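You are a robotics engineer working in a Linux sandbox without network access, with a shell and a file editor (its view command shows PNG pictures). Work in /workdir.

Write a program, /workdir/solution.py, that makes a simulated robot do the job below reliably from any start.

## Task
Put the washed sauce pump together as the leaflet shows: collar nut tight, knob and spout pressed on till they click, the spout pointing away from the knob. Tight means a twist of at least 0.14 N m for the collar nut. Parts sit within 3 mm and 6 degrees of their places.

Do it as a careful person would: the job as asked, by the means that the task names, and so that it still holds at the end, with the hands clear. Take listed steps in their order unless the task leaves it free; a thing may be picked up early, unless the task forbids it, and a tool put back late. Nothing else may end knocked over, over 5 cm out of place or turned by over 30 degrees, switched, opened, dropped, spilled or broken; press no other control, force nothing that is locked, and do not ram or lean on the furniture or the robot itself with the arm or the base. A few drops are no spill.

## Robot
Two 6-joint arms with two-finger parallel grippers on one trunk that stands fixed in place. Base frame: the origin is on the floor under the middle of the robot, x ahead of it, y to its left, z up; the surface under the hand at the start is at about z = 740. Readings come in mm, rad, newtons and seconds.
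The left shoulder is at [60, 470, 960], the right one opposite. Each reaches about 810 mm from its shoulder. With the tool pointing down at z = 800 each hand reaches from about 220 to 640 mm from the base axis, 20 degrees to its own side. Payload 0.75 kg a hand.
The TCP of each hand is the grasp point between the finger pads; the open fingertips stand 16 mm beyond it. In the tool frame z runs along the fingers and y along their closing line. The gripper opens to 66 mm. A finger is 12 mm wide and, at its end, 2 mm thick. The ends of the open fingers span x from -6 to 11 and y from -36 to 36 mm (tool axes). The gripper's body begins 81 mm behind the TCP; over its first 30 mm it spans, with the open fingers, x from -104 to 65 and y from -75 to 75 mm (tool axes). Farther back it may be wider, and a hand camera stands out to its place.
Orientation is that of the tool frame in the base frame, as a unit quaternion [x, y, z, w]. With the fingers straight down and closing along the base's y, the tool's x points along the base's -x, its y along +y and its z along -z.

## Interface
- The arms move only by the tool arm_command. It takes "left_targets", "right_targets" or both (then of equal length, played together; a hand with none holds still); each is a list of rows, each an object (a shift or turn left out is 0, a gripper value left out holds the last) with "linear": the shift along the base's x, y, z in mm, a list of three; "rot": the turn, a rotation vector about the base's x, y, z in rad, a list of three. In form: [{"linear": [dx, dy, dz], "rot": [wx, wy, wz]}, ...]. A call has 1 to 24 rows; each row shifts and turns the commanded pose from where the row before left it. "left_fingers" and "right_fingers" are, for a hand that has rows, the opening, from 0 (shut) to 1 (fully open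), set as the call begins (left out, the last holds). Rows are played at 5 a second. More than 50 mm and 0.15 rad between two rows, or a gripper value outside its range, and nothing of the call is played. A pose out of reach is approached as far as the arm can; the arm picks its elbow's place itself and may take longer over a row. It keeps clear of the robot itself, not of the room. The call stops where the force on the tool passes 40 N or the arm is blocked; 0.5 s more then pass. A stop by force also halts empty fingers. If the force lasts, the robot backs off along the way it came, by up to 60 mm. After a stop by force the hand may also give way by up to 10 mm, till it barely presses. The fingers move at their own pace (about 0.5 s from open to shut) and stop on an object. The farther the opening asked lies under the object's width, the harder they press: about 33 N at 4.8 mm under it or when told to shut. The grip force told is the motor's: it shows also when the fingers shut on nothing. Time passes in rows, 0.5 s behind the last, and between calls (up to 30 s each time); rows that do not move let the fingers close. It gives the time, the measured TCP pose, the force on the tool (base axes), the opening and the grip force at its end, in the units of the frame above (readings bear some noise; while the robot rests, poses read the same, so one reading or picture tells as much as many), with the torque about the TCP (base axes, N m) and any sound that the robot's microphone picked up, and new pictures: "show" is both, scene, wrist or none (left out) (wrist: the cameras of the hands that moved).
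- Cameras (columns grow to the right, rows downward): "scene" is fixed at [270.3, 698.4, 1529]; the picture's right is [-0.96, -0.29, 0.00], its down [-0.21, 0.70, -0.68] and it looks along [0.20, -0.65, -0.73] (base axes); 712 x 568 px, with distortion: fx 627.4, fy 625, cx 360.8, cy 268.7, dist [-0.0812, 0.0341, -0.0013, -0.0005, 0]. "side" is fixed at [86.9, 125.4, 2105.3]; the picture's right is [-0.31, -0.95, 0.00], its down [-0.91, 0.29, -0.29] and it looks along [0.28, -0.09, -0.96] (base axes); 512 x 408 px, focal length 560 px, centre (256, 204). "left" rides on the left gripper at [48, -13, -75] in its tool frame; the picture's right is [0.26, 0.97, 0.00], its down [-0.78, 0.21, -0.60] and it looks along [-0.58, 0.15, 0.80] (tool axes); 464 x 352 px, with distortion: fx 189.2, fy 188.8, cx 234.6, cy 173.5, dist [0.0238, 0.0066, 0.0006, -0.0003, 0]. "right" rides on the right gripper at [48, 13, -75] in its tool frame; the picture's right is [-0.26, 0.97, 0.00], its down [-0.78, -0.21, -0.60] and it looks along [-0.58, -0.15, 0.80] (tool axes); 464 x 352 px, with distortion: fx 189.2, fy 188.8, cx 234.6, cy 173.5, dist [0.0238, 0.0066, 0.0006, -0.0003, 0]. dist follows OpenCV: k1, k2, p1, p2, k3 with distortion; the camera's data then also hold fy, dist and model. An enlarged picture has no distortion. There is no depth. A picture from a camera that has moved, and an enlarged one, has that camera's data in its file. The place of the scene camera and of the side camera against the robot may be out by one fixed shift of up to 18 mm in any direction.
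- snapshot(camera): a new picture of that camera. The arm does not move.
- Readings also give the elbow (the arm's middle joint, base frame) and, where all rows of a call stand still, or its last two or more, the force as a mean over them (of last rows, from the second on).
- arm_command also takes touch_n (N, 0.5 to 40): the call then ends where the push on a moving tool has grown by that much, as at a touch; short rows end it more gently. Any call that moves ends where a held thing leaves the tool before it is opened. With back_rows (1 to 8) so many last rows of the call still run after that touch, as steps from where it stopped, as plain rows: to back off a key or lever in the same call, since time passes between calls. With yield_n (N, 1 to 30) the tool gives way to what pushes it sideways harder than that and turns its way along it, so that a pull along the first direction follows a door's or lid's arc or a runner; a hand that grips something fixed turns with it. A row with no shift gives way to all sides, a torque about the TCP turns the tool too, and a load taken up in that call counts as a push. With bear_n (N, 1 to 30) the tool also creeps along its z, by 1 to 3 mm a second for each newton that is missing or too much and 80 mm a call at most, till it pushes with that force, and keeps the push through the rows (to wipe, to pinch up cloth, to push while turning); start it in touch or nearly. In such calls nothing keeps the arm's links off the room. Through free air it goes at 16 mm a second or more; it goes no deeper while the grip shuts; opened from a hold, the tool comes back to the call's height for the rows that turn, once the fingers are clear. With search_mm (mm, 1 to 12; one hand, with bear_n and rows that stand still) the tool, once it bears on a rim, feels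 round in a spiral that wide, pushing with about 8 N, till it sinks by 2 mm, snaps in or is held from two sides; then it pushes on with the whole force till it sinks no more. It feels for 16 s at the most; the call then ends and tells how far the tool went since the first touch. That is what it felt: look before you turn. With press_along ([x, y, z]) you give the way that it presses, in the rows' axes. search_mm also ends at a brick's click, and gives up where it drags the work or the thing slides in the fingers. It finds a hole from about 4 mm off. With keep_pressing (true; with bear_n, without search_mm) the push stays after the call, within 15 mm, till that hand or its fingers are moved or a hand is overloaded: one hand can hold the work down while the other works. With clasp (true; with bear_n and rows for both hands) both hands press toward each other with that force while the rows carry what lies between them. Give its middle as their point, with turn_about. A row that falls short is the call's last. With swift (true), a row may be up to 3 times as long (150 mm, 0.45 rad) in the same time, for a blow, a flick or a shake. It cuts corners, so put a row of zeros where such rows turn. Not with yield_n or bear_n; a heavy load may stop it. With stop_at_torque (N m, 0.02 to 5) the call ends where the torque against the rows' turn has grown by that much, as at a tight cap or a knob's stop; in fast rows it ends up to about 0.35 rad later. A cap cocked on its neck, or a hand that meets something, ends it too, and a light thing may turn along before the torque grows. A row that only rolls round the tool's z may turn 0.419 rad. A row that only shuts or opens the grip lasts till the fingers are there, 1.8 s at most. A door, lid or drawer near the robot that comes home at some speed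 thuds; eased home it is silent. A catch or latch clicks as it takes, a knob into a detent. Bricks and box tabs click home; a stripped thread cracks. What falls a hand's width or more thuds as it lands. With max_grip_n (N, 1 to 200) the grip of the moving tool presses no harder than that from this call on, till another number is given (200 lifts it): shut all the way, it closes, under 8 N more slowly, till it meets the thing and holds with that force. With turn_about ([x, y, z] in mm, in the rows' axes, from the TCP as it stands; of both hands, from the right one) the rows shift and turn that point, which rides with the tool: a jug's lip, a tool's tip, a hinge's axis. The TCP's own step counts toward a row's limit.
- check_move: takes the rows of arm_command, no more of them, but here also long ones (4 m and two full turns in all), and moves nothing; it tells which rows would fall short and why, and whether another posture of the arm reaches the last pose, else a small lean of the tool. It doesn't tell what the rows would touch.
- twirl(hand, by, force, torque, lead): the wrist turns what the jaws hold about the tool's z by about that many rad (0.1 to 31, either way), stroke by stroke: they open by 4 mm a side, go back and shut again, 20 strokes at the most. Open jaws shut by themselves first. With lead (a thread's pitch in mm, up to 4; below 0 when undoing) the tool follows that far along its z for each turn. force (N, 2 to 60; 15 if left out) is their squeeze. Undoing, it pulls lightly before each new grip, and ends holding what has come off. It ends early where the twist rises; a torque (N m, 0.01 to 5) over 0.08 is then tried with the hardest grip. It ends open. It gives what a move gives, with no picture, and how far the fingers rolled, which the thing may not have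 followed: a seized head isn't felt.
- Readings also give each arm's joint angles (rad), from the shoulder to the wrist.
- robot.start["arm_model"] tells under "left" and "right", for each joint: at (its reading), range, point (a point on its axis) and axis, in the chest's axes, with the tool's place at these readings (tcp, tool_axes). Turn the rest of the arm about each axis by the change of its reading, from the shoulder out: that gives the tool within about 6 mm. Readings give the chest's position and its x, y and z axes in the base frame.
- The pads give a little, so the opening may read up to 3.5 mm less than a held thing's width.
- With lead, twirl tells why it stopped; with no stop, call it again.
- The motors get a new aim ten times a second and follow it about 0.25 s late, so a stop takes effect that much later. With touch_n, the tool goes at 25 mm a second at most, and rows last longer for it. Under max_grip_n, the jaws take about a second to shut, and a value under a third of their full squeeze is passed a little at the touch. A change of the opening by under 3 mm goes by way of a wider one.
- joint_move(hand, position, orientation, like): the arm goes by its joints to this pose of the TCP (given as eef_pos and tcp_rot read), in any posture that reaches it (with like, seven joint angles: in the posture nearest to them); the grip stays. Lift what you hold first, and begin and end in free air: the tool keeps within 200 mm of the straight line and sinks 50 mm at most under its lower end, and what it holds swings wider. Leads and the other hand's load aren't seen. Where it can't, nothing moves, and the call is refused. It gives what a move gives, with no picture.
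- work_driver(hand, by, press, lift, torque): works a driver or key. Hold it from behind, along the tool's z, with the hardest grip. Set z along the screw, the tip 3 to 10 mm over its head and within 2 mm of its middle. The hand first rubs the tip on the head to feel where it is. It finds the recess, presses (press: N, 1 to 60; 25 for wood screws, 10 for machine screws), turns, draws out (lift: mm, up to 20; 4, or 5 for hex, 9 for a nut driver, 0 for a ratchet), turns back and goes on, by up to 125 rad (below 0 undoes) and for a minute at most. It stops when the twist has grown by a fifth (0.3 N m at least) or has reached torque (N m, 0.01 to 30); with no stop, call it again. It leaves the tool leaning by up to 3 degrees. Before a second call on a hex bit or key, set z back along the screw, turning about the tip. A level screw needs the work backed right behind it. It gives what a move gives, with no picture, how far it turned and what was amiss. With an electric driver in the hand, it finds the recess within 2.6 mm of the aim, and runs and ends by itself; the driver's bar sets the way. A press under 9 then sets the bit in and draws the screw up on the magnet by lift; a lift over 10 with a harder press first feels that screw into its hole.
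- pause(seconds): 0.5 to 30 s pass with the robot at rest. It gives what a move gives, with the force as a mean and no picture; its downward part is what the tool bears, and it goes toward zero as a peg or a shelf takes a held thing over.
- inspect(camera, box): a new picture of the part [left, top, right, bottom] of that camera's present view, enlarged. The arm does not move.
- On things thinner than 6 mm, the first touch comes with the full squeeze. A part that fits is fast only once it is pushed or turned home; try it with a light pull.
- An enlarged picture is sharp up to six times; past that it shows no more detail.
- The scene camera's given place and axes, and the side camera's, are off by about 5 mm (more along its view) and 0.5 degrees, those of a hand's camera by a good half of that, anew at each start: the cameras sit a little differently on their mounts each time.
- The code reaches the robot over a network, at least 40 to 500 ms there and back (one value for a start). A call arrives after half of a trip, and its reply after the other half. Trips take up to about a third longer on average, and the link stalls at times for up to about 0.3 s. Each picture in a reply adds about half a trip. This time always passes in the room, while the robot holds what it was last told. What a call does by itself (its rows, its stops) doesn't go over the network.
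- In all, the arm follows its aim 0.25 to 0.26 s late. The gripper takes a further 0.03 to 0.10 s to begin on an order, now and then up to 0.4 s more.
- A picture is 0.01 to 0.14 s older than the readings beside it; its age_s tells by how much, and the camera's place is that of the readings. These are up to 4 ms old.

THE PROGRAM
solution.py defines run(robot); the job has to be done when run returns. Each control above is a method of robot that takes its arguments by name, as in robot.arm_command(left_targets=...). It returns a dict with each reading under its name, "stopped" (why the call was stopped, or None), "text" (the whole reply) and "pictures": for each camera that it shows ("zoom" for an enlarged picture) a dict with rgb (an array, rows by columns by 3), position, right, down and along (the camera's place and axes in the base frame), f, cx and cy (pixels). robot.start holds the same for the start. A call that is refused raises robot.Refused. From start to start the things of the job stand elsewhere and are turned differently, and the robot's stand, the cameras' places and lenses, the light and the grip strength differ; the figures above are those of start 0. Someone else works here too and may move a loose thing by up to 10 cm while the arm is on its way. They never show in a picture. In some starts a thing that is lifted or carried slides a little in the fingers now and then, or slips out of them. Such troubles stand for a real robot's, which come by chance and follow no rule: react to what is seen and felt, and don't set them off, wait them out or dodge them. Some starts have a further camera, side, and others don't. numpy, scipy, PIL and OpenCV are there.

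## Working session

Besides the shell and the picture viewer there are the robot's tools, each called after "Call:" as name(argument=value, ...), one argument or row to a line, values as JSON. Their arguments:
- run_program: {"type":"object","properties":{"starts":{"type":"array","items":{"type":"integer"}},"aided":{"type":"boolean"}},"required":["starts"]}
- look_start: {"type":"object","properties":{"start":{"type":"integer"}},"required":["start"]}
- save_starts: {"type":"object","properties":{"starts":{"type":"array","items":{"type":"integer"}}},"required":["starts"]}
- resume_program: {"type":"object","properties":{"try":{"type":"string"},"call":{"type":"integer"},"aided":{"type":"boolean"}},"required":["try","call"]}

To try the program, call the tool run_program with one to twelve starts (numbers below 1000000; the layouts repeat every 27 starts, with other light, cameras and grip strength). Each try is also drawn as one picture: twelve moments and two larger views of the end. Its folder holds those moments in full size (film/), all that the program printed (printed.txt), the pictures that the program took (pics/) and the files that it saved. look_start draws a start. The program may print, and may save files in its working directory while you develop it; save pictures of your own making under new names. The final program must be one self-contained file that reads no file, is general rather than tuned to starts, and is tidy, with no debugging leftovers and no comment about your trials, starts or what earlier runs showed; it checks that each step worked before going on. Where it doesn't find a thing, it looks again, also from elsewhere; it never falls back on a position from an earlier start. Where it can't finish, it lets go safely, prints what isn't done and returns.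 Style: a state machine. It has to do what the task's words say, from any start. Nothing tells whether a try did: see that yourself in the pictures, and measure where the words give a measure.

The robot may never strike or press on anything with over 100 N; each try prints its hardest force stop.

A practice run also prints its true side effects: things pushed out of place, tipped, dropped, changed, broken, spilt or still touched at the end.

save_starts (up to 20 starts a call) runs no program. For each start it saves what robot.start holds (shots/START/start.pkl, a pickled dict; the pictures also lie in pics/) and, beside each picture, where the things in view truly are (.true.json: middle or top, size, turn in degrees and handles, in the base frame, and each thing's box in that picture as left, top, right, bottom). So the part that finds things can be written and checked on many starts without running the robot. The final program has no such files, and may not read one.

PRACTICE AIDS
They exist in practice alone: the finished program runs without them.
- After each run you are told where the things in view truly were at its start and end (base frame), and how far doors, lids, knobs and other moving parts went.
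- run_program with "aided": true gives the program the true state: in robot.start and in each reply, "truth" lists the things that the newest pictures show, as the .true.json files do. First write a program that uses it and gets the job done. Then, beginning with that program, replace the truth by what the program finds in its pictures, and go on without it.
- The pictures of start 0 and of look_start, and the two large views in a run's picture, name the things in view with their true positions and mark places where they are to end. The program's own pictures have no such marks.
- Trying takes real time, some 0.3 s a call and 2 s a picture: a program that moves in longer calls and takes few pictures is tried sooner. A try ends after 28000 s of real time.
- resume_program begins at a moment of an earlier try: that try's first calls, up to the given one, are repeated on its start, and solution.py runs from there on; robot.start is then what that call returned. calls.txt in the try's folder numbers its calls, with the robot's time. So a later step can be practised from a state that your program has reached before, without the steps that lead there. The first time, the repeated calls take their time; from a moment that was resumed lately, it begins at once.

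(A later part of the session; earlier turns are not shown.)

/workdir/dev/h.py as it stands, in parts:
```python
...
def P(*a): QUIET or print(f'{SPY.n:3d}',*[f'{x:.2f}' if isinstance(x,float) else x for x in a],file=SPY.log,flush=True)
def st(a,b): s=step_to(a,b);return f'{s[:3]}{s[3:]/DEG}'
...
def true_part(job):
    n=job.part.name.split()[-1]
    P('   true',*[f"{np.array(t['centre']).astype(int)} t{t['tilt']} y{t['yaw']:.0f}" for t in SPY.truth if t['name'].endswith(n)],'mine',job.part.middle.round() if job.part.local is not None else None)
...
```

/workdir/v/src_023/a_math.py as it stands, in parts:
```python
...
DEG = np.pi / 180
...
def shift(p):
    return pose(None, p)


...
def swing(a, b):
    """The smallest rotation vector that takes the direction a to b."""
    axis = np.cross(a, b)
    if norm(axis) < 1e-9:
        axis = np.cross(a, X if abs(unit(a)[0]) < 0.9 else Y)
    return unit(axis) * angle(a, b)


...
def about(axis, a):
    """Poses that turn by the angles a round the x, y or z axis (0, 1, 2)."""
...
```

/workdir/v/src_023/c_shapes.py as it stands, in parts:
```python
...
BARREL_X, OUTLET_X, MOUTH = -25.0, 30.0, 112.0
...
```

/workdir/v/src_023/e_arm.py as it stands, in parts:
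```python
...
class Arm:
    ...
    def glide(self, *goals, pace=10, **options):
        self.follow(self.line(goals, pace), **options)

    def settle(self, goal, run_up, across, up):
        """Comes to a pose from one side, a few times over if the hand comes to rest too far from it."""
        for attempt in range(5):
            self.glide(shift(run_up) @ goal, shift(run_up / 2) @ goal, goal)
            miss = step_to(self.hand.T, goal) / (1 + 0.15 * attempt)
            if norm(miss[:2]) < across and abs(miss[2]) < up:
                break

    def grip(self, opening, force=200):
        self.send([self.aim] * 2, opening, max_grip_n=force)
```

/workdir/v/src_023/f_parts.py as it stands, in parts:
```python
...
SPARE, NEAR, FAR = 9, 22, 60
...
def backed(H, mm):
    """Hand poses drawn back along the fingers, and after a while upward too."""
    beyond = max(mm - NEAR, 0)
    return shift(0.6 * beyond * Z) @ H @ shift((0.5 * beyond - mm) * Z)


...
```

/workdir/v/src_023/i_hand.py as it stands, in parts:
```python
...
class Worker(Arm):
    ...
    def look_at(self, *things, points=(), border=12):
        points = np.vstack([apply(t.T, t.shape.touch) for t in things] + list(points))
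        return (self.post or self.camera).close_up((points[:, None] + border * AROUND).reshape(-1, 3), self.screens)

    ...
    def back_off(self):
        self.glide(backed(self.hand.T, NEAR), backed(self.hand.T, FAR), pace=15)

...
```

View /workdir/v/a.png

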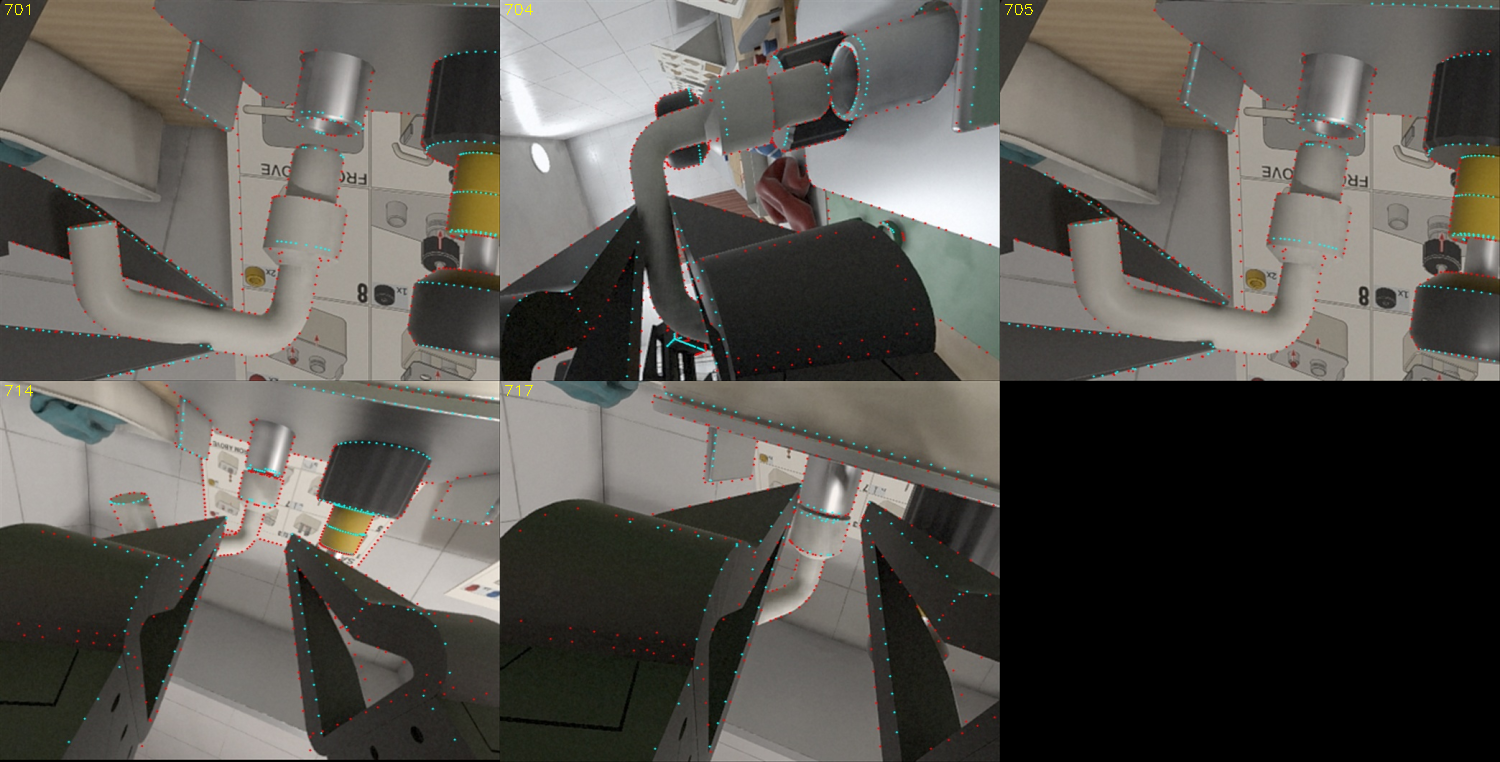

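```bash
cd /workdir; cat src/d_vision.py
```

```text
# ---------------------------------------------------------------- fitting shapes to pictures

GRAIN, CLOSE = 64, 2.4


class Thing:
    """Something with a pose, which may ride on a parent: a part, a fixture, a piece of the robot or a camera."""

    def __init__(self, shape=None, local=None, parent=None, margin=0.5):
        self.shape, self.local, self.parent, self.margin = shape, local, parent, margin

    @property
    def T(self):
        return self.parent.T @ self.local if self.parent else self.local

    @T.setter
    def T(self, T):
        self.local = inv(self.parent.T) @ T if self.parent else T

    @property
    def middle(self):
        return apply(self.T, self.shape.middle)

    def attach(self, parent):
        self.parent, self.T = parent, self.T

    def rides(self, other):
        return self is other or (self.parent is not None and self.parent.rides(other))

    def distance(self, points):
        return self.shape.distance(apply(inv(self.T), points))


def disc(size):
    return cv2.getStructuringElement(cv2.MORPH_ELLIPSE, (size, size))


def told_pose(picture):
    R = np.c_[picture["right"], picture["down"], picture["along"]]
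    return pose(Rotation.from_matrix(R).as_matrix(), picture["position"])


class View:
    """One picture, the eye that took it and the things that may stand in its way."""

    def __init__(self, picture, eye, screens=()):
        self.rgb, self.eye, self.screens = np.asarray(picture["rgb"]), eye, list(screens)
        self.f = np.array([picture["f"], picture.get("fy", picture["f"])])
        self.centre = np.array([picture["cx"], picture["cy"]]) - 0.5
        self.lens = picture.get("dist", np.zeros(5))
        self.size = np.array(self.rgb.shape[1::-1])
        self.cache = {}

    def project(self, points):
        """Pixels and depths of points."""
        c = (points - self.eye.T[:3, 3]) @ self.eye.T[:3, :3]
        xy = np.clip(c[..., :2] / np.maximum(c[..., 2:], 1), -3, 3)
        if np.any(self.lens):
            k1, k2, p1, p2, _ = self.lens
            r2 = dot(xy, xy)[..., None]
            xy = xy * (1 + k1 * r2 + k2 * r2 * r2 + 2 * (xy @ (p2, p1))[..., None]) + r2 * (p2, p1)
        return xy * self.f + self.centre, c[..., 2]

    def frames(self, points, border=3):
        uv, depth = self.project(points)
        return (depth > 15) & (uv > border).all(-1) & (uv < self.size - 1 - border).all(-1)

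    def sees(self, points, owner=None, screens=None):
        """Which points are in the picture and not hidden."""
        seen, eye = self.frames(points), self.eye.T[:3, 3]
        others = [s for s in (self.screens if screens is None else screens) if s is not owner]
        for thing in ([owner] if owner else []) + others:
            way, off = unit(points - eye), thing.middle - eye
            near = seen & (norm(np.cross(way, off)) < thing.shape.radius + thing.margin)
            if near.any():
                back = inv(thing.T)
                margin = -0.4 if thing is owner else thing.margin
                seen[near] = ~thing.shape.hides(apply(back, points[near]), apply(back, eye), margin)
        return seen

    def slopes(self, blur):
        """Colour gradients along columns and rows, as whole numbers: the picture's grain comes to GRAIN."""
        if blur not in self.cache:
            tone = cv2.GaussianBlur(np.log(self.rgb + np.float32(25)), (0, 0), blur)
            if tone.ndim == 3:
                tone = tone @ np.float32([[1, 2, 1], [1, -2, 1], [1, 0, -2]]) / 3
            grain = max(np.median(norm(np.atleast_3d(cv2.Scharr(tone, -1, 1, 0)[::4, ::4]))), 0.085 / blur)
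            self.cache[blur] = [np.atleast_3d(cv2.Scharr(tone, -1, *way, scale=GRAIN / float(grain)).astype(np.int16))
                                for way in ((1, 0), (0, 1))]
        return self.cache[blur]

    def slope_products(self, blur):
        gx, gy = self.slopes(blur)
        return [np.einsum("ijk,ijk->ij", a, b, dtype=np.float32) / GRAIN ** 2 for a, b in ((gx, gx), (gx, gy), (gy, gy))]

    def looks(self, colour):
        """How much (0 to 1) each pixel has a colour. The board gives the measure of light and of a warm or cool cast."""
        if not {"tones", colour} & set(self.cache):
            tones = np.log(cv2.blur(self.rgb, (3, 3)) + np.float32(6))
            tones = tones @ np.float32([[1 / 3, 1, 0], [1 / 3, -1, -1], [1 / 3, 0, 1]])
            some = tones[::5, ::5].reshape(-1, 3)
            green = some[(some[:, 1] < -0.17) & (some[:, 1] > -0.6) & (some[:, 2] < -0.14)]
            board = np.median(green, 0) if len(green) > len(some) / 30 else np.array([4.4, -0.34, -0.28])
            measure = np.float32(np.r_[board[0], board @ (0, 0.43, -0.52) * np.array([1, -1.1])])
            self.cache["tones"] = np.float16(tones - measure).transpose(2, 0, 1), board - measure
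        if colour not in self.cache:
            (light, red, blue), board = map(np.float32, self.cache["tones"])
            if colour == "yellow":
                much = ramp(blue, -0.47, -0.72) * ramp(red, -0.15, 0)
            elif colour == "red":
                much = ramp(red, 0.35, 0.55) * ramp(blue, -0.6, -0.4)
            elif colour == "cream":
                much = ramp(np.hypot(red - 0.03, blue + 0.15), 0.16, 0.08)
            else:
                bare = np.minimum(np.hypot(red - board[1], blue - board[2]), np.hypot(red - 0.155, blue + 0.265))
                tint = np.hypot(red + 0.01, blue + 0.03)
                grey = ramp(bare - tint / 2, -0.07, 0.06) * ramp(tint, 0.4, 0.3)
                much = {"steel": grey, "white": grey * ramp(light, -0.4, 0.2),
                        "black": np.maximum(grey * ramp(light, 1.0, -0.45), ramp(light, -0.55, -1.0))}[colour]
            self.cache[colour] = np.float16(much)
        return self.cache[colour]

    def colour_at(self, colour, points):
        column, row = np.clip(np.rint(self.project(points)[0]), 0, self.size - 1).astype(int).T
        return np.float32(self.looks(colour)[row, column])

    def scale(self, point):
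        """Pixels to the mm at a point."""
        return self.f[0] / max(self.project(point)[1], 40)

    def plain(self, thing):
        """This view and the thing, but for open work that shows small: then both have its gaps filled."""
        scale = self.scale(thing.middle)
        if not thing.shape.envelope or scale > CLOSE:
            return self, thing
        if "filled" not in self.cache:
            gap, (xx, _, yy) = max(int(5 * scale), 3) | 1, self.slope_products(1.0)
            busy = np.clip(12 * np.sqrt(xx + yy), 30, 255).astype(np.uint8)
            busy = cv2.dilate(cv2.erode(cv2.erode(cv2.dilate(busy, disc(gap)), disc(gap + 2)), disc(gap)), disc(gap))
            wire = cv2.dilate(np.uint8(255 * self.looks("steel")), disc(gap)) * ramp(np.float32(busy), 60, 150) / 255
            view = self.cache["filled"] = copy.copy(self)
            view.rgb, view.cache = busy, {"steel": np.float16(wire)}
        self.cache["filled"].screens = [screen for screen in self.screens if screen is not thing]
        return self.cache["filled"], Thing(thing.shape.envelope, pose(), thing)

    def edges_near(self, uv, normal, reach):
        """Offsets and strengths (0 to 1) of the best few edges along each normal."""
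        steps = np.arange(-reach - 1, reach + 2)
        at = (uv[:, None] + steps[None, :, None] * normal[:, None]).astype(np.float32)
        gx, gy = (np.atleast_3d(cv2.remap(g, at, None, cv2.INTER_CUBIC)) for g in self.slopes(1.6 if reach > 9 else 1.0))
        nx, ny = normal.T[..., None, None] / GRAIN
        across, along = norm(gx * nx + gy * ny), norm(gy * nx - gx * ny)
        before, here, after = across[:, :-2], across[:, 1:-1], across[:, 2:]
        clear = np.maximum(here - 1.5 * along[:, 1:-1] - 1.5, 0) * ((here > before) & (here >= after))
        offset = steps[1:-1] + np.clip(0.5 * (after - before) / np.maximum(2 * here - before - after, 1e-6), -1, 1)
        strength = clear / (clear + 6)
        best = np.argsort(-strength * (1 - 0.5 * abs(offset) / reach), 1)[:, :5]
        return np.take_along_axis(offset, best, 1), np.take_along_axis(strength, best, 1)


def elbow_room(uv):
    """Weights for pixels that add up to one in each small square of the picture."""
    _, cell, crowd = np.unique((uv // 12) @ (1, 4096), return_inverse=True, return_counts=True)
    return 1 / crowd[cell]


class Outline:
    """The edges of one thing that one view should show."""

    def __init__(self, view, thing, most=500):
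        view, thing = self.view, self.thing = view.plain(thing)
        shape = thing.shape
        for more in 1, 3:
            index, border = shape.outline(apply(inv(thing.T), view.eye.T[:3, 3]), more * most)
            seen = view.sees(apply(thing.T, shape.edge[index]), thing)
            if seen.sum() > most / 4:
                break
        self.points, self.way, self.border = shape.edge[index[seen]], unit(shape.way[index[seen]]), border[seen]

    def pixels(self):
        """Where the edges fall, and their normals there."""
        uv = self.view.project(apply(self.thing.T, self.points))[0]
        way = unit(self.view.project(apply(self.thing.T, self.points + 0.1 * self.way))[0] - uv)
        return uv, way[:, ::-1] * (1, -1)

    def measure(self, reach):
        """Looks for the edges within so many pixels of where they should be."""
        view, points = self.view, apply(self.thing.T, self.points)
        self.uv, self.normal = self.pixels()
        self.offset, self.strength = view.edges_near(self.uv, self.normal, reach)
        self.pull = np.stack([dot(view.project(points + 0.05 * e)[0] - self.uv, self.normal) / 0.05
                              for e in (X, Y, Z)], 1)
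        self.trust = np.where(self.border, 1.0, 0.3) * elbow_room(self.uv)

    def follows(self, mover):
        """1 if the edges go with the mover, -1 if the eye does, 0 if both do or neither."""
        return self.thing.rides(mover) - self.view.eye.rides(mover)

    def lever(self, mover):
        """How far each edge moves in the picture for each of the six ways that the mover can step."""
        return self.follows(mover) * np.c_[self.pull, np.cross(apply(self.thing.T, self.points) - mover.T[:3, 3], self.pull)]

    def match(self, moved, width):
        """The offset that each edge asks for, and its weight, once the edges have moved by so much."""
        vote = self.strength * np.exp(-0.5 * ((self.offset - moved[:, None]) / width) ** 2)
        total = vote.sum(1)
        sharp = vote ** 2
        return (sharp * self.offset).sum(1) / (sharp.sum(1) + 1e-30), self.trust * total / (total + 0.15)

    def support(self, within=1.5):
        """For each edge, how plainly (0 to 1) the picture shows it where it should be."""
        offset, strength = self.view.edges_near(*self.pixels(), int(2 * within) + 1)
        return np.minimum(1, 2.5 * (strength * np.exp(-0.5 * (offset / within) ** 2)).max(1))


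def outlines(views, things, most=500):
    found = [Outline(view, thing, most) for view in views for thing in things
             if view.frames(apply(thing.T, thing.shape.edge[::23])).any()]
    return [o for o in found if len(o.points) >= 6]


def fit(views, things, free, reaches=(12, 7, 4, 3), most=500):
    """Moves things and eyes till the outlines lie on the pictures' edges.

    free maps each thing or eye that may move, parents first, to the information matrix of its present pose.
    Gives the covariance of the steps of them all, in that order.
    """
    slot = {mover: slice(6 * i, 6 * i + 6) for i, mover in enumerate(free)}
    home = {mover: Thing(None, mover.local, mover.parent) for mover in free}
    prior = np.zeros((6 * len(free),) * 2)
    for mover, s in slot.items():
        prior[s, s] = free[mover]
    for round_, reach in enumerate(reaches):
        if round_ % 2 == 0:
            lines = outlines(views, things, most)
        for line in lines:
            line.measure(reach)
            line.J = np.hstack([line.lever(mover) for mover in free])
        back = np.concatenate([step_to(mover.T, home[mover].T) for mover in free])
        step = np.zeros(len(prior))
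        for width in np.geomspace(0.6 * reach, max(0.2 * reach, 0.8), 6):
            H, g = prior.copy(), prior @ back
            for line in lines:
                target, weight = line.match(line.J @ step, width)
                weighted = line.J.T * (weight / max(0.6, width / 2) ** 2)
                H += weighted @ line.J
                g += weighted @ target
            step = np.linalg.solve(H, g)
        for mover, s in reversed(slot.items()):
            mover.T = nudge(mover.T, step[s])
    return inv(H)


def support(views, things, within=1.5):
    """The share of the things' outlines that the views bear out."""
    lines = outlines(views, things, 250)
    shown = [line.support(within)[line.border] for line in lines]
    return np.concatenate(shown + [np.zeros(3)]).mean()


def explained(views, thing):
    """The length of the thing's edges that the views show, less that of those they don't."""
    return sum((line.support(2) - 0.45) @ elbow_room(line.pixels()[0]) for line in outlines(views, [thing], 900))


def evidence(views, thing):
    """How well (0 to 1) outline and colours bear out that the thing is there, and how much of it should show."""
    total = shown = 0
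    for view, thing in [view.plain(thing) for view in views]:
        index = thing.shape.front(apply(inv(thing.T), view.eye.T[:3, 3]), 80)
        points = apply(thing.T, thing.shape.skin[index])
        seen, colours = view.sees(points, thing), thing.shape.colour[index]
        if seen.sum() > 4:
            coloured = sum(view.colour_at(c, points[seen & (colours == c)]).sum() for c in set(colours)) / seen.sum()
            within = np.clip(0.4 * view.scale(thing.middle), 1.3, 4)
            enough = 0.3 if view.scale(thing.middle) > CLOSE else 0.7
            total += seen.mean() * support([view], [thing], within) * ramp(coloured, enough / 7, enough)
            shown += seen.mean()
    return total / (shown + 0.1), shown


def edge_maps(view, cell):
    """For eight directions of the normal, how plainly an edge runs through each cell of the picture."""
    if ("maps", cell) not in view.cache:
        xx, xy, yy = view.slope_products(1.0 if cell < 4 else 1.6)
        size = np.sqrt(np.hypot(xx - yy, 2 * xy))
        size = np.maximum(size - 0.7 * cv2.blur(size, (7, 7)) - 1, 0)
        size, way = size / (size + 2), np.arctan2(2 * xy, xx - yy)
        maps = []
        for k in range(8):
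            m = size * np.clip(3 * np.cos(way - np.float32(k * np.pi / 4)) - 1.7, 0, 1)
            m = cv2.GaussianBlur(cv2.dilate(m, np.ones((cell + 1, cell + 1))), (0, 0), 0.4 * cell)[::cell, ::cell]
            maps.append(m - 0.7 * cv2.blur(m, (9, 9)))
        view.cache["maps", cell] = np.pad(np.array(maps), ((0, 0), (1, 1), (1, 1)))
    return view.cache["maps", cell]


def edge_score(view, uv, normal, cell):
    maps = edge_maps(view, cell)
    k = np.rint(np.arctan2(normal[..., 1], normal[..., 0]) * 8 / np.pi).astype(int) % 8
    at = np.clip(uv / cell + 1.5, 0, np.array(maps.shape[:0:-1]) - 1).astype(int)
    return maps[k, at[..., 1], at[..., 0]]


def hunt(views, things, mover, steps, cell, keep=4):
    """The few poses, out of the mover's pose nudged by each step, that put most outline on edges."""
    score = np.zeros(len(steps))
    turns, origin = Rotation.from_rotvec(steps[:, 3:]).as_matrix(), mover.T[:3, 3]
    for line in (line for line in outlines(views, things, 100) if line.follows(mover)):
        points = apply(line.thing.T, np.vstack([line.points, line.points + 0.1 * line.way])) - origin
        for part in np.array_split(np.arange(len(steps)), len(steps) // 500 + 1):
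            if line.follows(mover) < 0:
                moved = (points - steps[part, None, :3]) @ turns[part]
            else:
                moved = points @ turns[part].transpose(0, 2, 1) + steps[part, None, :3]
            uv, ahead = np.split(line.view.project(moved + origin)[0], 2, 1)
            found = edge_score(line.view, uv, (ahead - uv)[..., ::-1] * (1, -1), cell)
            score[part] += found @ np.where(line.border, 1, 0.3) * min(1, np.ptp(uv[0], axis=0).max() / cell / 12)
    best, size = [], steps.std(0) + 1e-9
    for i in np.argsort(-score)[:60]:
        if len(best) < keep and all(norm((steps[i] - steps[j]) / size) > 0.7 for j in best):
            best.append(i)
    return [nudge(mover.T, steps[i]) for i in best]


def likely_poses(view, shape, rests, spots):
    """Ways for a shape to rest on the spots, each with how well it suits the view's edges and colours."""
    eye, colours = view.eye.T[:3, 3], sorted(set(shape.colour))
    scale = view.f[0] / np.median(view.project(spots)[1])
    cell = max(3, round(2.2 * scale))
    view, thing = view.plain(Thing(shape, shift(spots.mean(0))))
    tinted = [np.pad(cv2.blur(np.float32(view.looks(c)), (cell, cell))[::cell, ::cell], 1) for c in colours]
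    maps = np.vstack([edge_maps(view, cell), tinted])
    strides = np.int32([1, maps.shape[2]])
    index = (view.project(spots)[0] / cell + 1.5).astype(np.int32) @ strides
    near = cv2.dilate(cv2.blur(np.max(tinted, 0), (3, 3)), disc(int(shape.radius * scale / cell) + 5 | 1))
    spots, index = (a[near.take(index, mode="clip") > 0.5] for a in (spots, index))
    blocks, found = (spots[:, :2] // (0.12 * view.f[0] / scale)) @ (1, 100), []
    for block in np.unique(blocks):
        here = np.flatnonzero(blocks == block)
        middle = spots[here].mean(0)
        ways = np.rint(5 * unit((eye - middle) @ rests[:, :3, :3])).tolist()
        points, tints = (np.array(a) for a in zip(*[thing.shape.aspect(tuple(way)) for way in ways]))
        uv = (view.project(apply(rests, points) + middle)[0] - view.project(middle)[0]) / cell
        rim, _, outside, inside = np.split(np.rint(uv).astype(np.int32) @ strides, [40, 80, 100], 1)
        rim += np.rint(heading(uv[:, 40:80] - uv[:, :40]) * 8 / np.pi + 4).astype(int) % 8 * maps[0].size
        inside += (8 + np.searchsorted(colours, tints)) * maps[0].size
        for some in np.array_split(here, len(here) * len(rests) // 30000 + 1):
            spot, rest = np.nonzero(maps.take(index[some, None, None] + inside[:, ::4], mode="clip").mean(-1) > 0.45)
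            score = sum(weight * maps.take(index[some[spot], None] + offsets[rest], mode="clip").mean(-1)
                        for weight, offsets in ((3, rim), (1, inside), (-0.6, outside + 8 * maps[0].size)))
            found += [(score[i], shift(spots[some[spot[i]]]) @ rests[rest[i]]) for i in np.argsort(-score)[:25]]
    return found


def distinct(found, keep):
    """The best few scored poses that differ from each other."""
    best = []
    for _, T in sorted(found, key=lambda f: -f[0])[:300]:
        if len(best) < keep and all(norm(step_to(T, other) / np.repeat((15, 0.7), 3)) > 1 for other in best):
            best.append(T)
    return best


def scatter(n, mm, degrees):
    """Steps strewn evenly up to these limits; the first is no step."""
    even = (np.outer(np.arange(n), np.sqrt([7, 11, 13, 2, 3, 5])) + 0.5) % 1 * 2 - 1
    return even * np.r_[np.ones(3) * mm, np.ones(3) * degrees * DEG]


def best_fit(views, things, mover, poses, known, reaches=(12, 7, 4, 3)):
    """Fits the mover from each of these poses and keeps the one that the pictures bear out best."""
    results = []
    for mover.T in poses:
        fit(views, things, {mover: known}, reaches, 250)
        results.append((support(views, things), mover.T))
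    share, mover.T = max(results, key=lambda r: r[0])
    return share


def steps_at(T, frame, steps):
    """Steps along and round the axes of a frame, as steps of the pose T."""
    shifts, turns, arm = steps[:, :3] @ frame[:3, :3].T, steps[:, 3:] @ frame[:3, :3].T, T[:3, 3] - frame[:3, 3]
    return np.c_[shifts + Rotation.from_rotvec(turns).apply(arm) - arm, turns]


def track(views, things, mover, frame, mm, degrees, tries=500):
    """Fits a mover that may be off by about so many mm and degrees along and round the axes of a frame."""
    scale = max(view.scale(frame[:3, 3]) for view in views)
    steps = steps_at(mover.T, frame, 2 * scatter(tries, mm, degrees))
    poses = [mover.T] + hunt(views, things, mover, steps, max(3, round(1.2 * scale)), 2)
    reaches = [max(3, round(r * scale)) for r in (2.4, 1.6, 1, 0.8)]
    return best_fit(views, things, mover, poses, spread_at(mover.T, frame, mm, degrees), reaches)


class Camera:
    """One of the robot's cameras, which can be asked for pictures."""

    def __init__(self, robot, name, eye):
        self.robot, self.name, self.eye = robot, name, eye
        self.first = View(robot.start["pictures"][name], eye)

    def whole(self, screens):
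        return View(self.robot.snapshot(camera=self.name)["pictures"][self.name], self.eye, screens)

    def window(self, points):
        uv = np.clip(self.first.project(points)[0], 0, self.first.size)
        return uv.min(0), uv.max(0)

    def enlarge(self, middle, share):
        size = np.ceil(self.first.size * np.clip(share, 1 / 6, 1))
        corner = np.clip(np.rint(middle - size / 2), 0, self.first.size - size)
        window = np.r_[corner, corner + size].astype(int).tolist()
        return self.robot.inspect(camera=self.name, box=window)["pictures"]["zoom"]

    def close_up(self, points, screens):
        low, high = self.window(points)
        return View(self.enlarge((low + high) / 2, max((high - low) / self.first.size)), self.eye, screens)

    def mosaic(self, points, mm_a_pixel, screens):
        """One sharp view of all these points, put together from enlarged pictures."""
        (low, high), size = self.window(points), self.first.size
        share = np.clip(mm_a_pixel * self.first.f[0] / self.first.project(points.mean(0))[1], 1 / 6, 1)
        counts = np.ceil((high - low + 1) / (0.93 * share * size)).astype(int)
        tiles = [self.enlarge(low + (high - low) * (np.array(cell) + 0.5) / counts, share) for cell in np.ndindex(*counts)]
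        f = tiles[0]["f"]
        centres = [np.array([tile["cx"], tile["cy"]]) * f / tile["f"] for tile in tiles]
        centre = np.max(centres, 0)
        total = np.zeros((*(centre - np.min(centres, 0) + size).astype(int)[::-1], 4), np.float32)
        for tile, own in zip(tiles, centres):
            fade = np.float32(np.outer(*map(np.hanning, tile["rgb"].shape[:2])) + 1e-4)[..., None]
            total += cv2.warpAffine(np.dstack([tile["rgb"] * fade, fade]), np.c_[np.eye(2) * f / tile["f"], centre - own],
                                    total.shape[1::-1], borderMode=cv2.BORDER_REPLICATE)
        rgb = (total[..., :3] / total[..., 3:]).astype(np.uint8)
        return View({"rgb": rgb, "f": f, "cx": centre[0], "cy": centre[1]}, self.eye, screens)
```

```bash
cd /workdir; ls runs/023_start37/ck | tail -5; cat dev/rp.py; cat src/c_shapes.py | sed -n 1,75p
cat > dev/x_turn.py <<'E'
arm,scene,sp=job.arm,job.scene,job.scene.spout
def tr(): 
    arm.look_at(sp);true_part(job);P('   body',[ (t['centre'],t['yaw']) for t in SPY.truth if t['name'].endswith('body')])
sp.parent,sp.local=scene.body,shift((OUTLET_X,0,MOUTH-18))@about(2,13*DEG)
tr()
g=job.pick.twin@job.pick.grasp
axis=sp.T
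arm.glide(backed(axis@g,NEAR))
arm.settle(axis@g,-8*(axis@g)[:3,2],1.5,2)
arm.grip(0)
for a in range(0,24,4):
    arm.swing(axis,g,-a*DEG,-(a+4)*DEG,free=False);P('   swing',a+4,arm.torque,arm.force,st(axis@g,arm.hand.T));tr()
arm.grip(42);arm.back_off();tr()
E
echo '{"resume":"/workdir/runs/023_start37/ck/796_check.pkl","states":0,"then":"x_turn.py"}' > dev/cfg.json
```

```text
747_carry.pkl
756_put.pkl
796_check.pkl
798_finish.pkl
798_next_step.pkl
import sys;sys.path.insert(0,'/workdir/dev')
import glob,os
for _f in sorted(glob.glob('/workdir/src/*.py'))+['/workdir/dev/h.py']: exec(compile(open(_f).read(),_f,'exec'))
from mont import mont
def rdir(r): return sorted(glob.glob(f'/workdir/runs/*{r}'))[-1]
def replay(r,ck,out='/workdir/v/rp'):
    d=rdir(r);f=sorted(glob.glob(f'{d}/ck/{ck}*.pkl'))[0];job=_load(f,Spy(None,int(os.path.basename(f).split('_')[0]),out,d));SPY.job=job;return job
def rec(r,n): return pickle.load(open(f'{rdir(r)}/rec/{n:03d}.pkl','rb'))
def snap(r,n,d=None):
    "view and things as they were believed after picture n"
    S=pickle.load(open(f'{d or rdir(r)}/dbg/{n:03d}.pkl','rb'));shapes={p.name:p for p in make_parts()} if not hasattr(snap,'s') else snap.s;snap.s=shapes
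    th=[]
    for name,T,held in S['things']:
        t=copy.copy(shapes[name]) if name in shapes else Thing(BOARD if name=='board' else LEAFLET);t.local=T;t.name=name;t.held=held;th.append(t)
    F=[Thing(s,T,None,1.2) for s,T in zip(FINGERS*2,S['fingers'])]
    for f in F: f.name='finger'
    v=View(list(rec(r,n)[2]['pictures'].values())[0],Thing(None,S['eye']),th+F);v.n=n;v.things={t.name:t for t in th};return v
def fitdims(samples,build,p,rounds=(10,8,6,5,4,3,3,3),fixed=(),known=spread(1.5,3)):
    "samples: (view,thing); build(dict)->Shape"
    from scipy.spatial import cKDTree
    keys=[k for k in p if k not in fixed];B=lambda p: build(types.SimpleNamespace(**p))
    for reach in rounds:
        S=B(p);E=[B(dict(p,**{k:p[k]+1e-4})).edge for k in keys];tr=[cKDTree(e) for e in E];L=[]
        for v,t in samples:
            t.shape=S;l=outlines([v],[t],500)
            if not l: continue
            l=l[0];l.measure(reach);J=[]
            for e,k in zip(E,tr):
                d,j=k.query(l.points);J.append(dot(((e[j]-l.points)*1e4*(d<.01)[:,None])@t.T[:3,:3].T,l.pull))
            l.J=np.c_[l.lever(t),np.array(J).T];l.c=np.r_[6*len(L)+np.arange(6),np.arange(-len(keys),0)];L.append(l)
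        N=6*len(L)+len(keys);step=np.zeros(N)
        for w in np.geomspace(.6*reach,max(.2*reach,.8),6):
            H=np.diag(np.r_[np.tile(np.diag(known),len(L)),np.ones(len(keys))/.5**2]);g=np.zeros(N)
            for l in L:
                t,wt=l.match(l.J@step[l.c],w);W=l.J.T*(wt/max(.6,w/2)**2);H[np.ix_(l.c,l.c)]+=W@l.J;g[l.c]+=W@t
            step=np.linalg.solve(H,g)
        for l in L: l.thing.T=nudge(l.thing.T,step[l.c[:6]])
        for k,x in zip(keys,step[-len(keys):]): p[k]+=x
    S=B(p)
    for v,t in samples: t.shape=S
    sd=np.sqrt(np.diag(inv(H)))[-len(keys):];print(' '.join(f'{k}={p[k]:.2f}'+'?'*int(s>.2) for k,s in zip(keys,sd)),np.mean([support([v],[t]) for v,t in samples]).round(2))
def crop(v,t,size=380,things=None):
    uv=v.project(apply(t.T,t.shape.touch))[0];c=(uv.min(0)+uv.max(0))/2;h=np.ptp(uv,axis=0).max()*.56;k=size/2/h
    im=cv2.warpAffine((255*(v.rgb[:,:,::-1]/255)**.5).astype('uint8'),np.c_[np.eye(2)*k,(h-c)*k],(size,size),flags=cv2.INTER_CUBIC)
    for l in outlines([v],things or [t],200):
        for p,b in zip(l.pixels()[0],l.border): cv2.circle(im,tuple(int(x) for x in (p-c+h)*k*16),14,(0,0,255) if b else (255,255,0),-1,cv2.LINE_AA,4)
    return im
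def pics(state,part,runs='022_start*'):
    o=[]
    for d in sorted(glob.glob('/workdir/runs/'+runs)):
        L=[l.split() for l in open(d+'/log.txt') if 'real=' in l]
        for a,b in zip(L,L[1:]):
            if re.match(state,a[1]) and part in ' '.join(a[2:4]): o+=[(os.path.basename(d),n) for n in range(int(a[0])+1,int(b[0])+1) if os.path.exists(f'{d}/dbg/{n:03d}.pkl') and rec(os.path.basename(d),n)[0]=='inspect']
    return o
# ---------------------------------------------------------------- what the pump, its board and the hands look like

TABLE, BOARD_TOP = 740.0, 752.0
BARREL_X, OUTLET_X, MOUTH = -25.0, 30.0, 112.0
NUT_HOME, THREAD = 90.5, 3.0
JAR_FLOOR, JAR_RIM, LID_SKIRT = 8.0, 95.0, 7.0


def jar_guide(side, across, width, length):
    section = (0, JAR_FLOOR), (0, 12), (3.8, 21.7), (7.5, 19.5), (7.4, JAR_FLOOR)
    return Hull("cream", [((side * (width + u), v)[::-1 if across else 1]) + (z,)
                          for v in (-length, length) for u, z in section])


def finger_sides(z):
    """The inner and the outer face of a finger, from the side of the opening."""
    return 0.1 + 0.1 * (16 - z), min(2.4 + 0.47 * (16 - z), 25)


def finger_shape(side):
    plates = ([(8, 16), (-1.5, 16), (20.5, -40), (9.5, -40)],
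              [(5, 15), (-1.5, 16), (-21, -38), (-26, -52), (-17.5, -56), (-11, -38)],
              [(19.5, -40), (9.5, -40)] + arc((19.7, -51.5), 8.3, 50, -70, 5),
              [(-27, -54), (-20, -62), (-19, -78), (18, -78), (18, -58)])
    return Shape(*[Hull("black", [(x, side * y, z) for x, z in plate for y in finger_sides(z)], 2) for plate in plates])


def finger_balls():
    """Balls (x, y, z, radius) that fill one finger."""
    balls = []
    for z in 15, 12, 8, 3, -3, -10, -18, -28, -40, -52, -66:
        inner, outer = finger_sides(z)
        r, back, front = (outer - inner) / 2, max(-1.5 - 0.361 * (16 - z), -27), 8 + 0.26 * (16 - z)
        balls += [(x, inner + r, z, r) for x in np.linspace(back + r, front - r, 3)]
    return np.array(balls)


BOARD = Shape(Lathe("green", slab(2.5, -12, 0, 1.2), core=(137.2, 307), pitch=6),
              Lathe("green", tube(8.5, 14, 0, 22), (-85, -200, 0)), Lathe("green", tube(13.4, 17, 0, 7), (-85, 160, 0)),
              Lathe("green", slab(7.3, -1, 11.7, 1), (-85, 218, 0)),
              *[Lathe("green", tube(4, 6.3, 0, 9), (-85, y, 0)) for y in (-92, -145)])
LEAFLET = Shape(Hull("white", [(x + t, y, z) for x, z in ((0, 0), (134, 265)) for t in (0, 1.5) for y in (-210, 210)], 12))
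JAR = Shape(Lathe("cream", [(0, 0), (9.1, 0), (14, 4.9), (14, 93.5), (12.7, JAR_RIM), (9.8, JAR_RIM), (8.5, 93.5),
                            (8.5, JAR_FLOOR), (0, JAR_FLOOR)], core=(61, 36)),
            *[jar_guide(side, *size) for side in (-1, 1) for size in ((True, 19, 44), (False, 44, 19))])
BODY = Shape(Lathe("steel", slab(2, 0, 15, 1), core=(40.7, 16)),
             Lathe("steel", [(13.9, 15), (16, 15), (16, 84), (19.5, 84), (19.5, 87), (16, 87), (16, 110.5),
                             (14.5, MOUTH), (13.9, MOUTH)], (BARREL_X, 0, 0)),
             Lathe("steel", [(9.4, 15), (11.5, 15), (11.5, 110.5), (10, MOUTH), (9.4, MOUTH)], (OUTLET_X, 0, 0)))
LID = Shape(Lathe("steel", [(0, LID_SKIRT), (14.4, LID_SKIRT), (14.4, 10), (0, 10)], core=(61.6, 36.6)),
            *[box("steel", (x - 1.5, -17.3, 10), (x + 1.5, 17.3, 31.5)) for x in (-74, 74)],
            *[box("steel", (x - 1, -28, 0), (x + 1, 28, LID_SKIRT)) for x in (-65, 65)],
            *[box("steel", (-51.5, y - 1, 0), (51.5, y + 1, LID_SKIRT)) for y in (-39.5, 39.5)],
            holes=tuple(Lathe("steel", [(0, LID_SKIRT), (r, LID_SKIRT), (r, 10), (0, 10)], (x, 0, 0))
                        for x, r in ((BARREL_X, 17), (OUTLET_X, 12.5))))
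BALL = Shape(Lathe("red", [(0, -7)] + arc((0, 0), 7, -80, 80, 17) + [(0, 7)]))
SPRING = Shape(Coil("steel", 10.85, 1.03, (0, 1, 9, 10), (1, 3.2, 41.8, 44)),
               envelope=Shape(Lathe("steel", slab(11.8, 0, 45, 0.8))))
PLUNGER = Shape(Lathe("white", slab(12.4, 0, 13.8, 1.3)),
                Lathe("steel", [(0, 13.8), (5, 13.8), (5, 81.2), (3.8, 82), (3.8, 92.2), (2.4, 94), (0, 94)]))
NUT = Shape(Lathe("black", [(17, 0), (21, 0), (22.3, 1.4), (22.3, 25), (20.5, 27.8), (5.9, 27.8), (5.9, 24), (17, 24)]))
RING = Shape(Lathe("yellow", [(5.5, 1), (6.5, 0), (10.5, 0), (10.9, 0.4)] + tube(5.5, 10.9, 0, 12, 0.4, 1)[2:], pitch=2))
KNOB = Shape(Lathe("black", [(0, 12), (4, 12), (4, 1), (5, 0), (12, 0), (18, 5), (18, 18.2), (15, 22), (0, 22)]))
SPOUT = Shape(Lathe("white", [(0, 0), (6.7, 0), (8.2, 1.5), (8.2, 18), (12, 18), (12, 32), (9, 34), (0, 34)]),
              Pipe("white", bent([(0, 0, 30), (0, 0, 60), (62, 0, 60), (70, 0, 40)], (13.8, 8.8)), 6))
FINGERS = finger_shape(1), finger_shape(-1)
PALM = Shape(box("black", (-39, -76, -103), (26, 76, -78), 30), box("black", (-45, -32, -215), (32, 32, -103), 30),
             box("black", (-114, -26, -132), (-43, 26, -88), 30), box("black", (26, -28, -100), (65, 28, -68), 30))
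TRUNK = box("black", (-300, -700, 0), (182, 700, 836), 900)
FINGER_BALLS = finger_balls()
PALM_BALLS = np.array([(x, y, -91, 14) for x in (-8, 5) for y in np.linspace(-64, 64, 7)]
                      + [(x, y, -91, 14) for x in (-26, 14) for y in (-20, 20)]
                      + [(x, y, z, 17) for x, z in ((-98, -104), (-76, -115)) for y in (-11, 11)]
                      + [(-52, 0, -118, 14), (-26, 0, -115, 20), (34, 0, -92, 13), (52, -14, -81, 14), (52, 14, -81, 14)]
                      + [(0, 0, z, 33) for z in (-135, -165, -200)])
```

Call:
resume_program(
  try="023_start37",
  call=796,
  aided=true,
)

```text
start 37: the program ran to its end; ended at 1445 s after 19 calls; force stops 0; side effects: none; picture: runs/024_start37/film.png
truly, at the start (base frame, mm): pump body middle [630.0, -170.0, 806.0], turned 49.0 degrees; jar lid middle [633.0, 259.0, 766.0], turned 172.0 degrees; valve ball middle [390.0, -42.0, 766.0], turned 90.0 degrees; valve ball middle [390.0, -95.0, 766.0], turned 90.0 degrees; pump spring middle [336.0, 199.0, 774.0], turned -159.0 degrees; pump plunger middle [440.0, 264.0, 799.0], turned 9.0 degrees; portion ring middle [453.0, 344.0, 758.0], turned 110.0 degrees; portion ring middle [517.0, -83.0, 758.0], turned -84.0 degrees; collar nut middle [628.0, 104.0, 762.0], turned -147.0 degrees; plunger knob middle [337.0, 340.0, 763.0], turned 180.0 degrees; pump spout middle [405.0, 36.0, 764.0], turned 132.0 degrees; sauce jar middle [525.0, 50.0, 799.0], turned -90.0 degrees; draining board middle [475.0, 50.0, 757.0], turned -90.0 degrees; red napkin middle [386.0, 506.0, 765.0], its own corners [[406.0, 493.0, 743.0], [313.0, 586.0, 743.0], [307.0, 543.0, 743.0], [382.0, 458.0, 743.0]], 24% lying open
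truly, at the end (base frame, mm): pump body middle [510.0, 48.0, 816.0], turned -92.0 degrees; jar lid middle [509.0, 46.0, 856.0], turned -92.0 degrees; valve ball middle [511.0, 71.0, 787.0], turned 155.0 degrees; valve ball middle [509.0, 16.0, 841.0], turned -132.0 degrees; pump spring middle [512.0, 71.0, 808.0], turned 79.0 degrees; pump plunger middle [512.0, 72.0, 878.0], turned 111.0 degrees; portion ring middle [511.0, 71.0, 884.0], turned 78.0 degrees; portion ring middle [511.0, 71.0, 896.0], turned -89.0 degrees; collar nut middle [511.0, 71.0, 864.0], turned -102.0 degrees; plunger knob middle [512.0, 72.0, 924.0], turned 79.0 degrees; pump spout middle [510.0, -15.0, 888.0], turned -88.0 degrees; sauce jar middle [509.0, 46.0, 799.0], turned -92.0 degrees; draining board middle [475.0, 50.0, 757.0], turned -90.0 degrees; leaflet middle [880.0, 109.0, 873.0], turned -83.0 degrees
```

```bash
cd /workdir; cat runs/024_start37/log.txt | cut -c1-170
```

```text
796 CHECK spout right t=0 real=0 cpu=2 mem=105
797    true [519 -15 888] t0 y-75 mine [528. -20. 886.]
797    body [([510.0, 47.0, 816.0], -88.0)]
799    settle 1 [-1.   0.5  0.7]
800    grip 22.80 19.60 [0.5 0.3 0.2] F [-2.4 -2.   1.9]
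801    swing 4 [-0.1  0.1  0.1] [15.2  8.9 -1.8] [-0.2  0.1  0.1][-0.1 -0.3 -3.8]
802    true [518 -15 888] t0 y-76 mine [528. -20. 886.]
802    body [([510.0, 47.0, 816.0], -89.0)]
803    swing 8 [-0.1  0.1  0.3] [13.9  9.1 -1.2] [-1.5 -0.  -0.1][-0.1 -0.4 -7.3]
804    true [517 -15 888] t0 y-77 mine [528. -20. 886.]
804    body [([509.0, 47.0, 816.0], -89.0)]
805    swing 12 [-0.1  0.   0.5] [12.7  9.  -2.8] [-2.   0.5  0.1][  0.   -0.4 -11.3]
806    true [517 -15 888] t0 y-77 mine [528. -20. 886.]
806    body [([509.0, 47.0, 816.0], -89.0)]
807    swing 16 [-0.2  0.2  0.9] [11.4  6.1 -1.2] [-4.4  0.9  0.2][ -0.2  -0.5 -14.9]
808    true [513 -15 888] t0 y-80 mine [528. -20. 886.]
808    body [([509.0, 47.0, 816.0], -92.0)]
809    ! heard: snap
809    swing 20 [-0.2  0.4  1.3] [10.   5.3 -2. ] [-5.5  1.6 -0.4][ -0.1  -0.5 -18.3]
810    true [511 -15 888] t0 y-83 mine [528. -20. 886.]
810    body [([509.0, 48.0, 816.0], -94.0)]
811    swing 24 [-0.3  0.   0.3] [ 8.7  5.3 -3.6] [-3.5  1.8  0.2][  0.2  -0.1 -23.5]
812    true [510 -15 888] t0 y-88 mine [528. -20. 886.]
812    body [([511.0, 48.0, 816.0], -92.0)]
813    grip 41.80 0.10 [ 0.3 -0.4 -0.1] F [ 6.6  4.1 -3. ]
815    true [510 -15 888] t0 y-88 mine [528. -20. 886.]
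815    body [([510.0, 48.0, 816.0], -92.0)]
```

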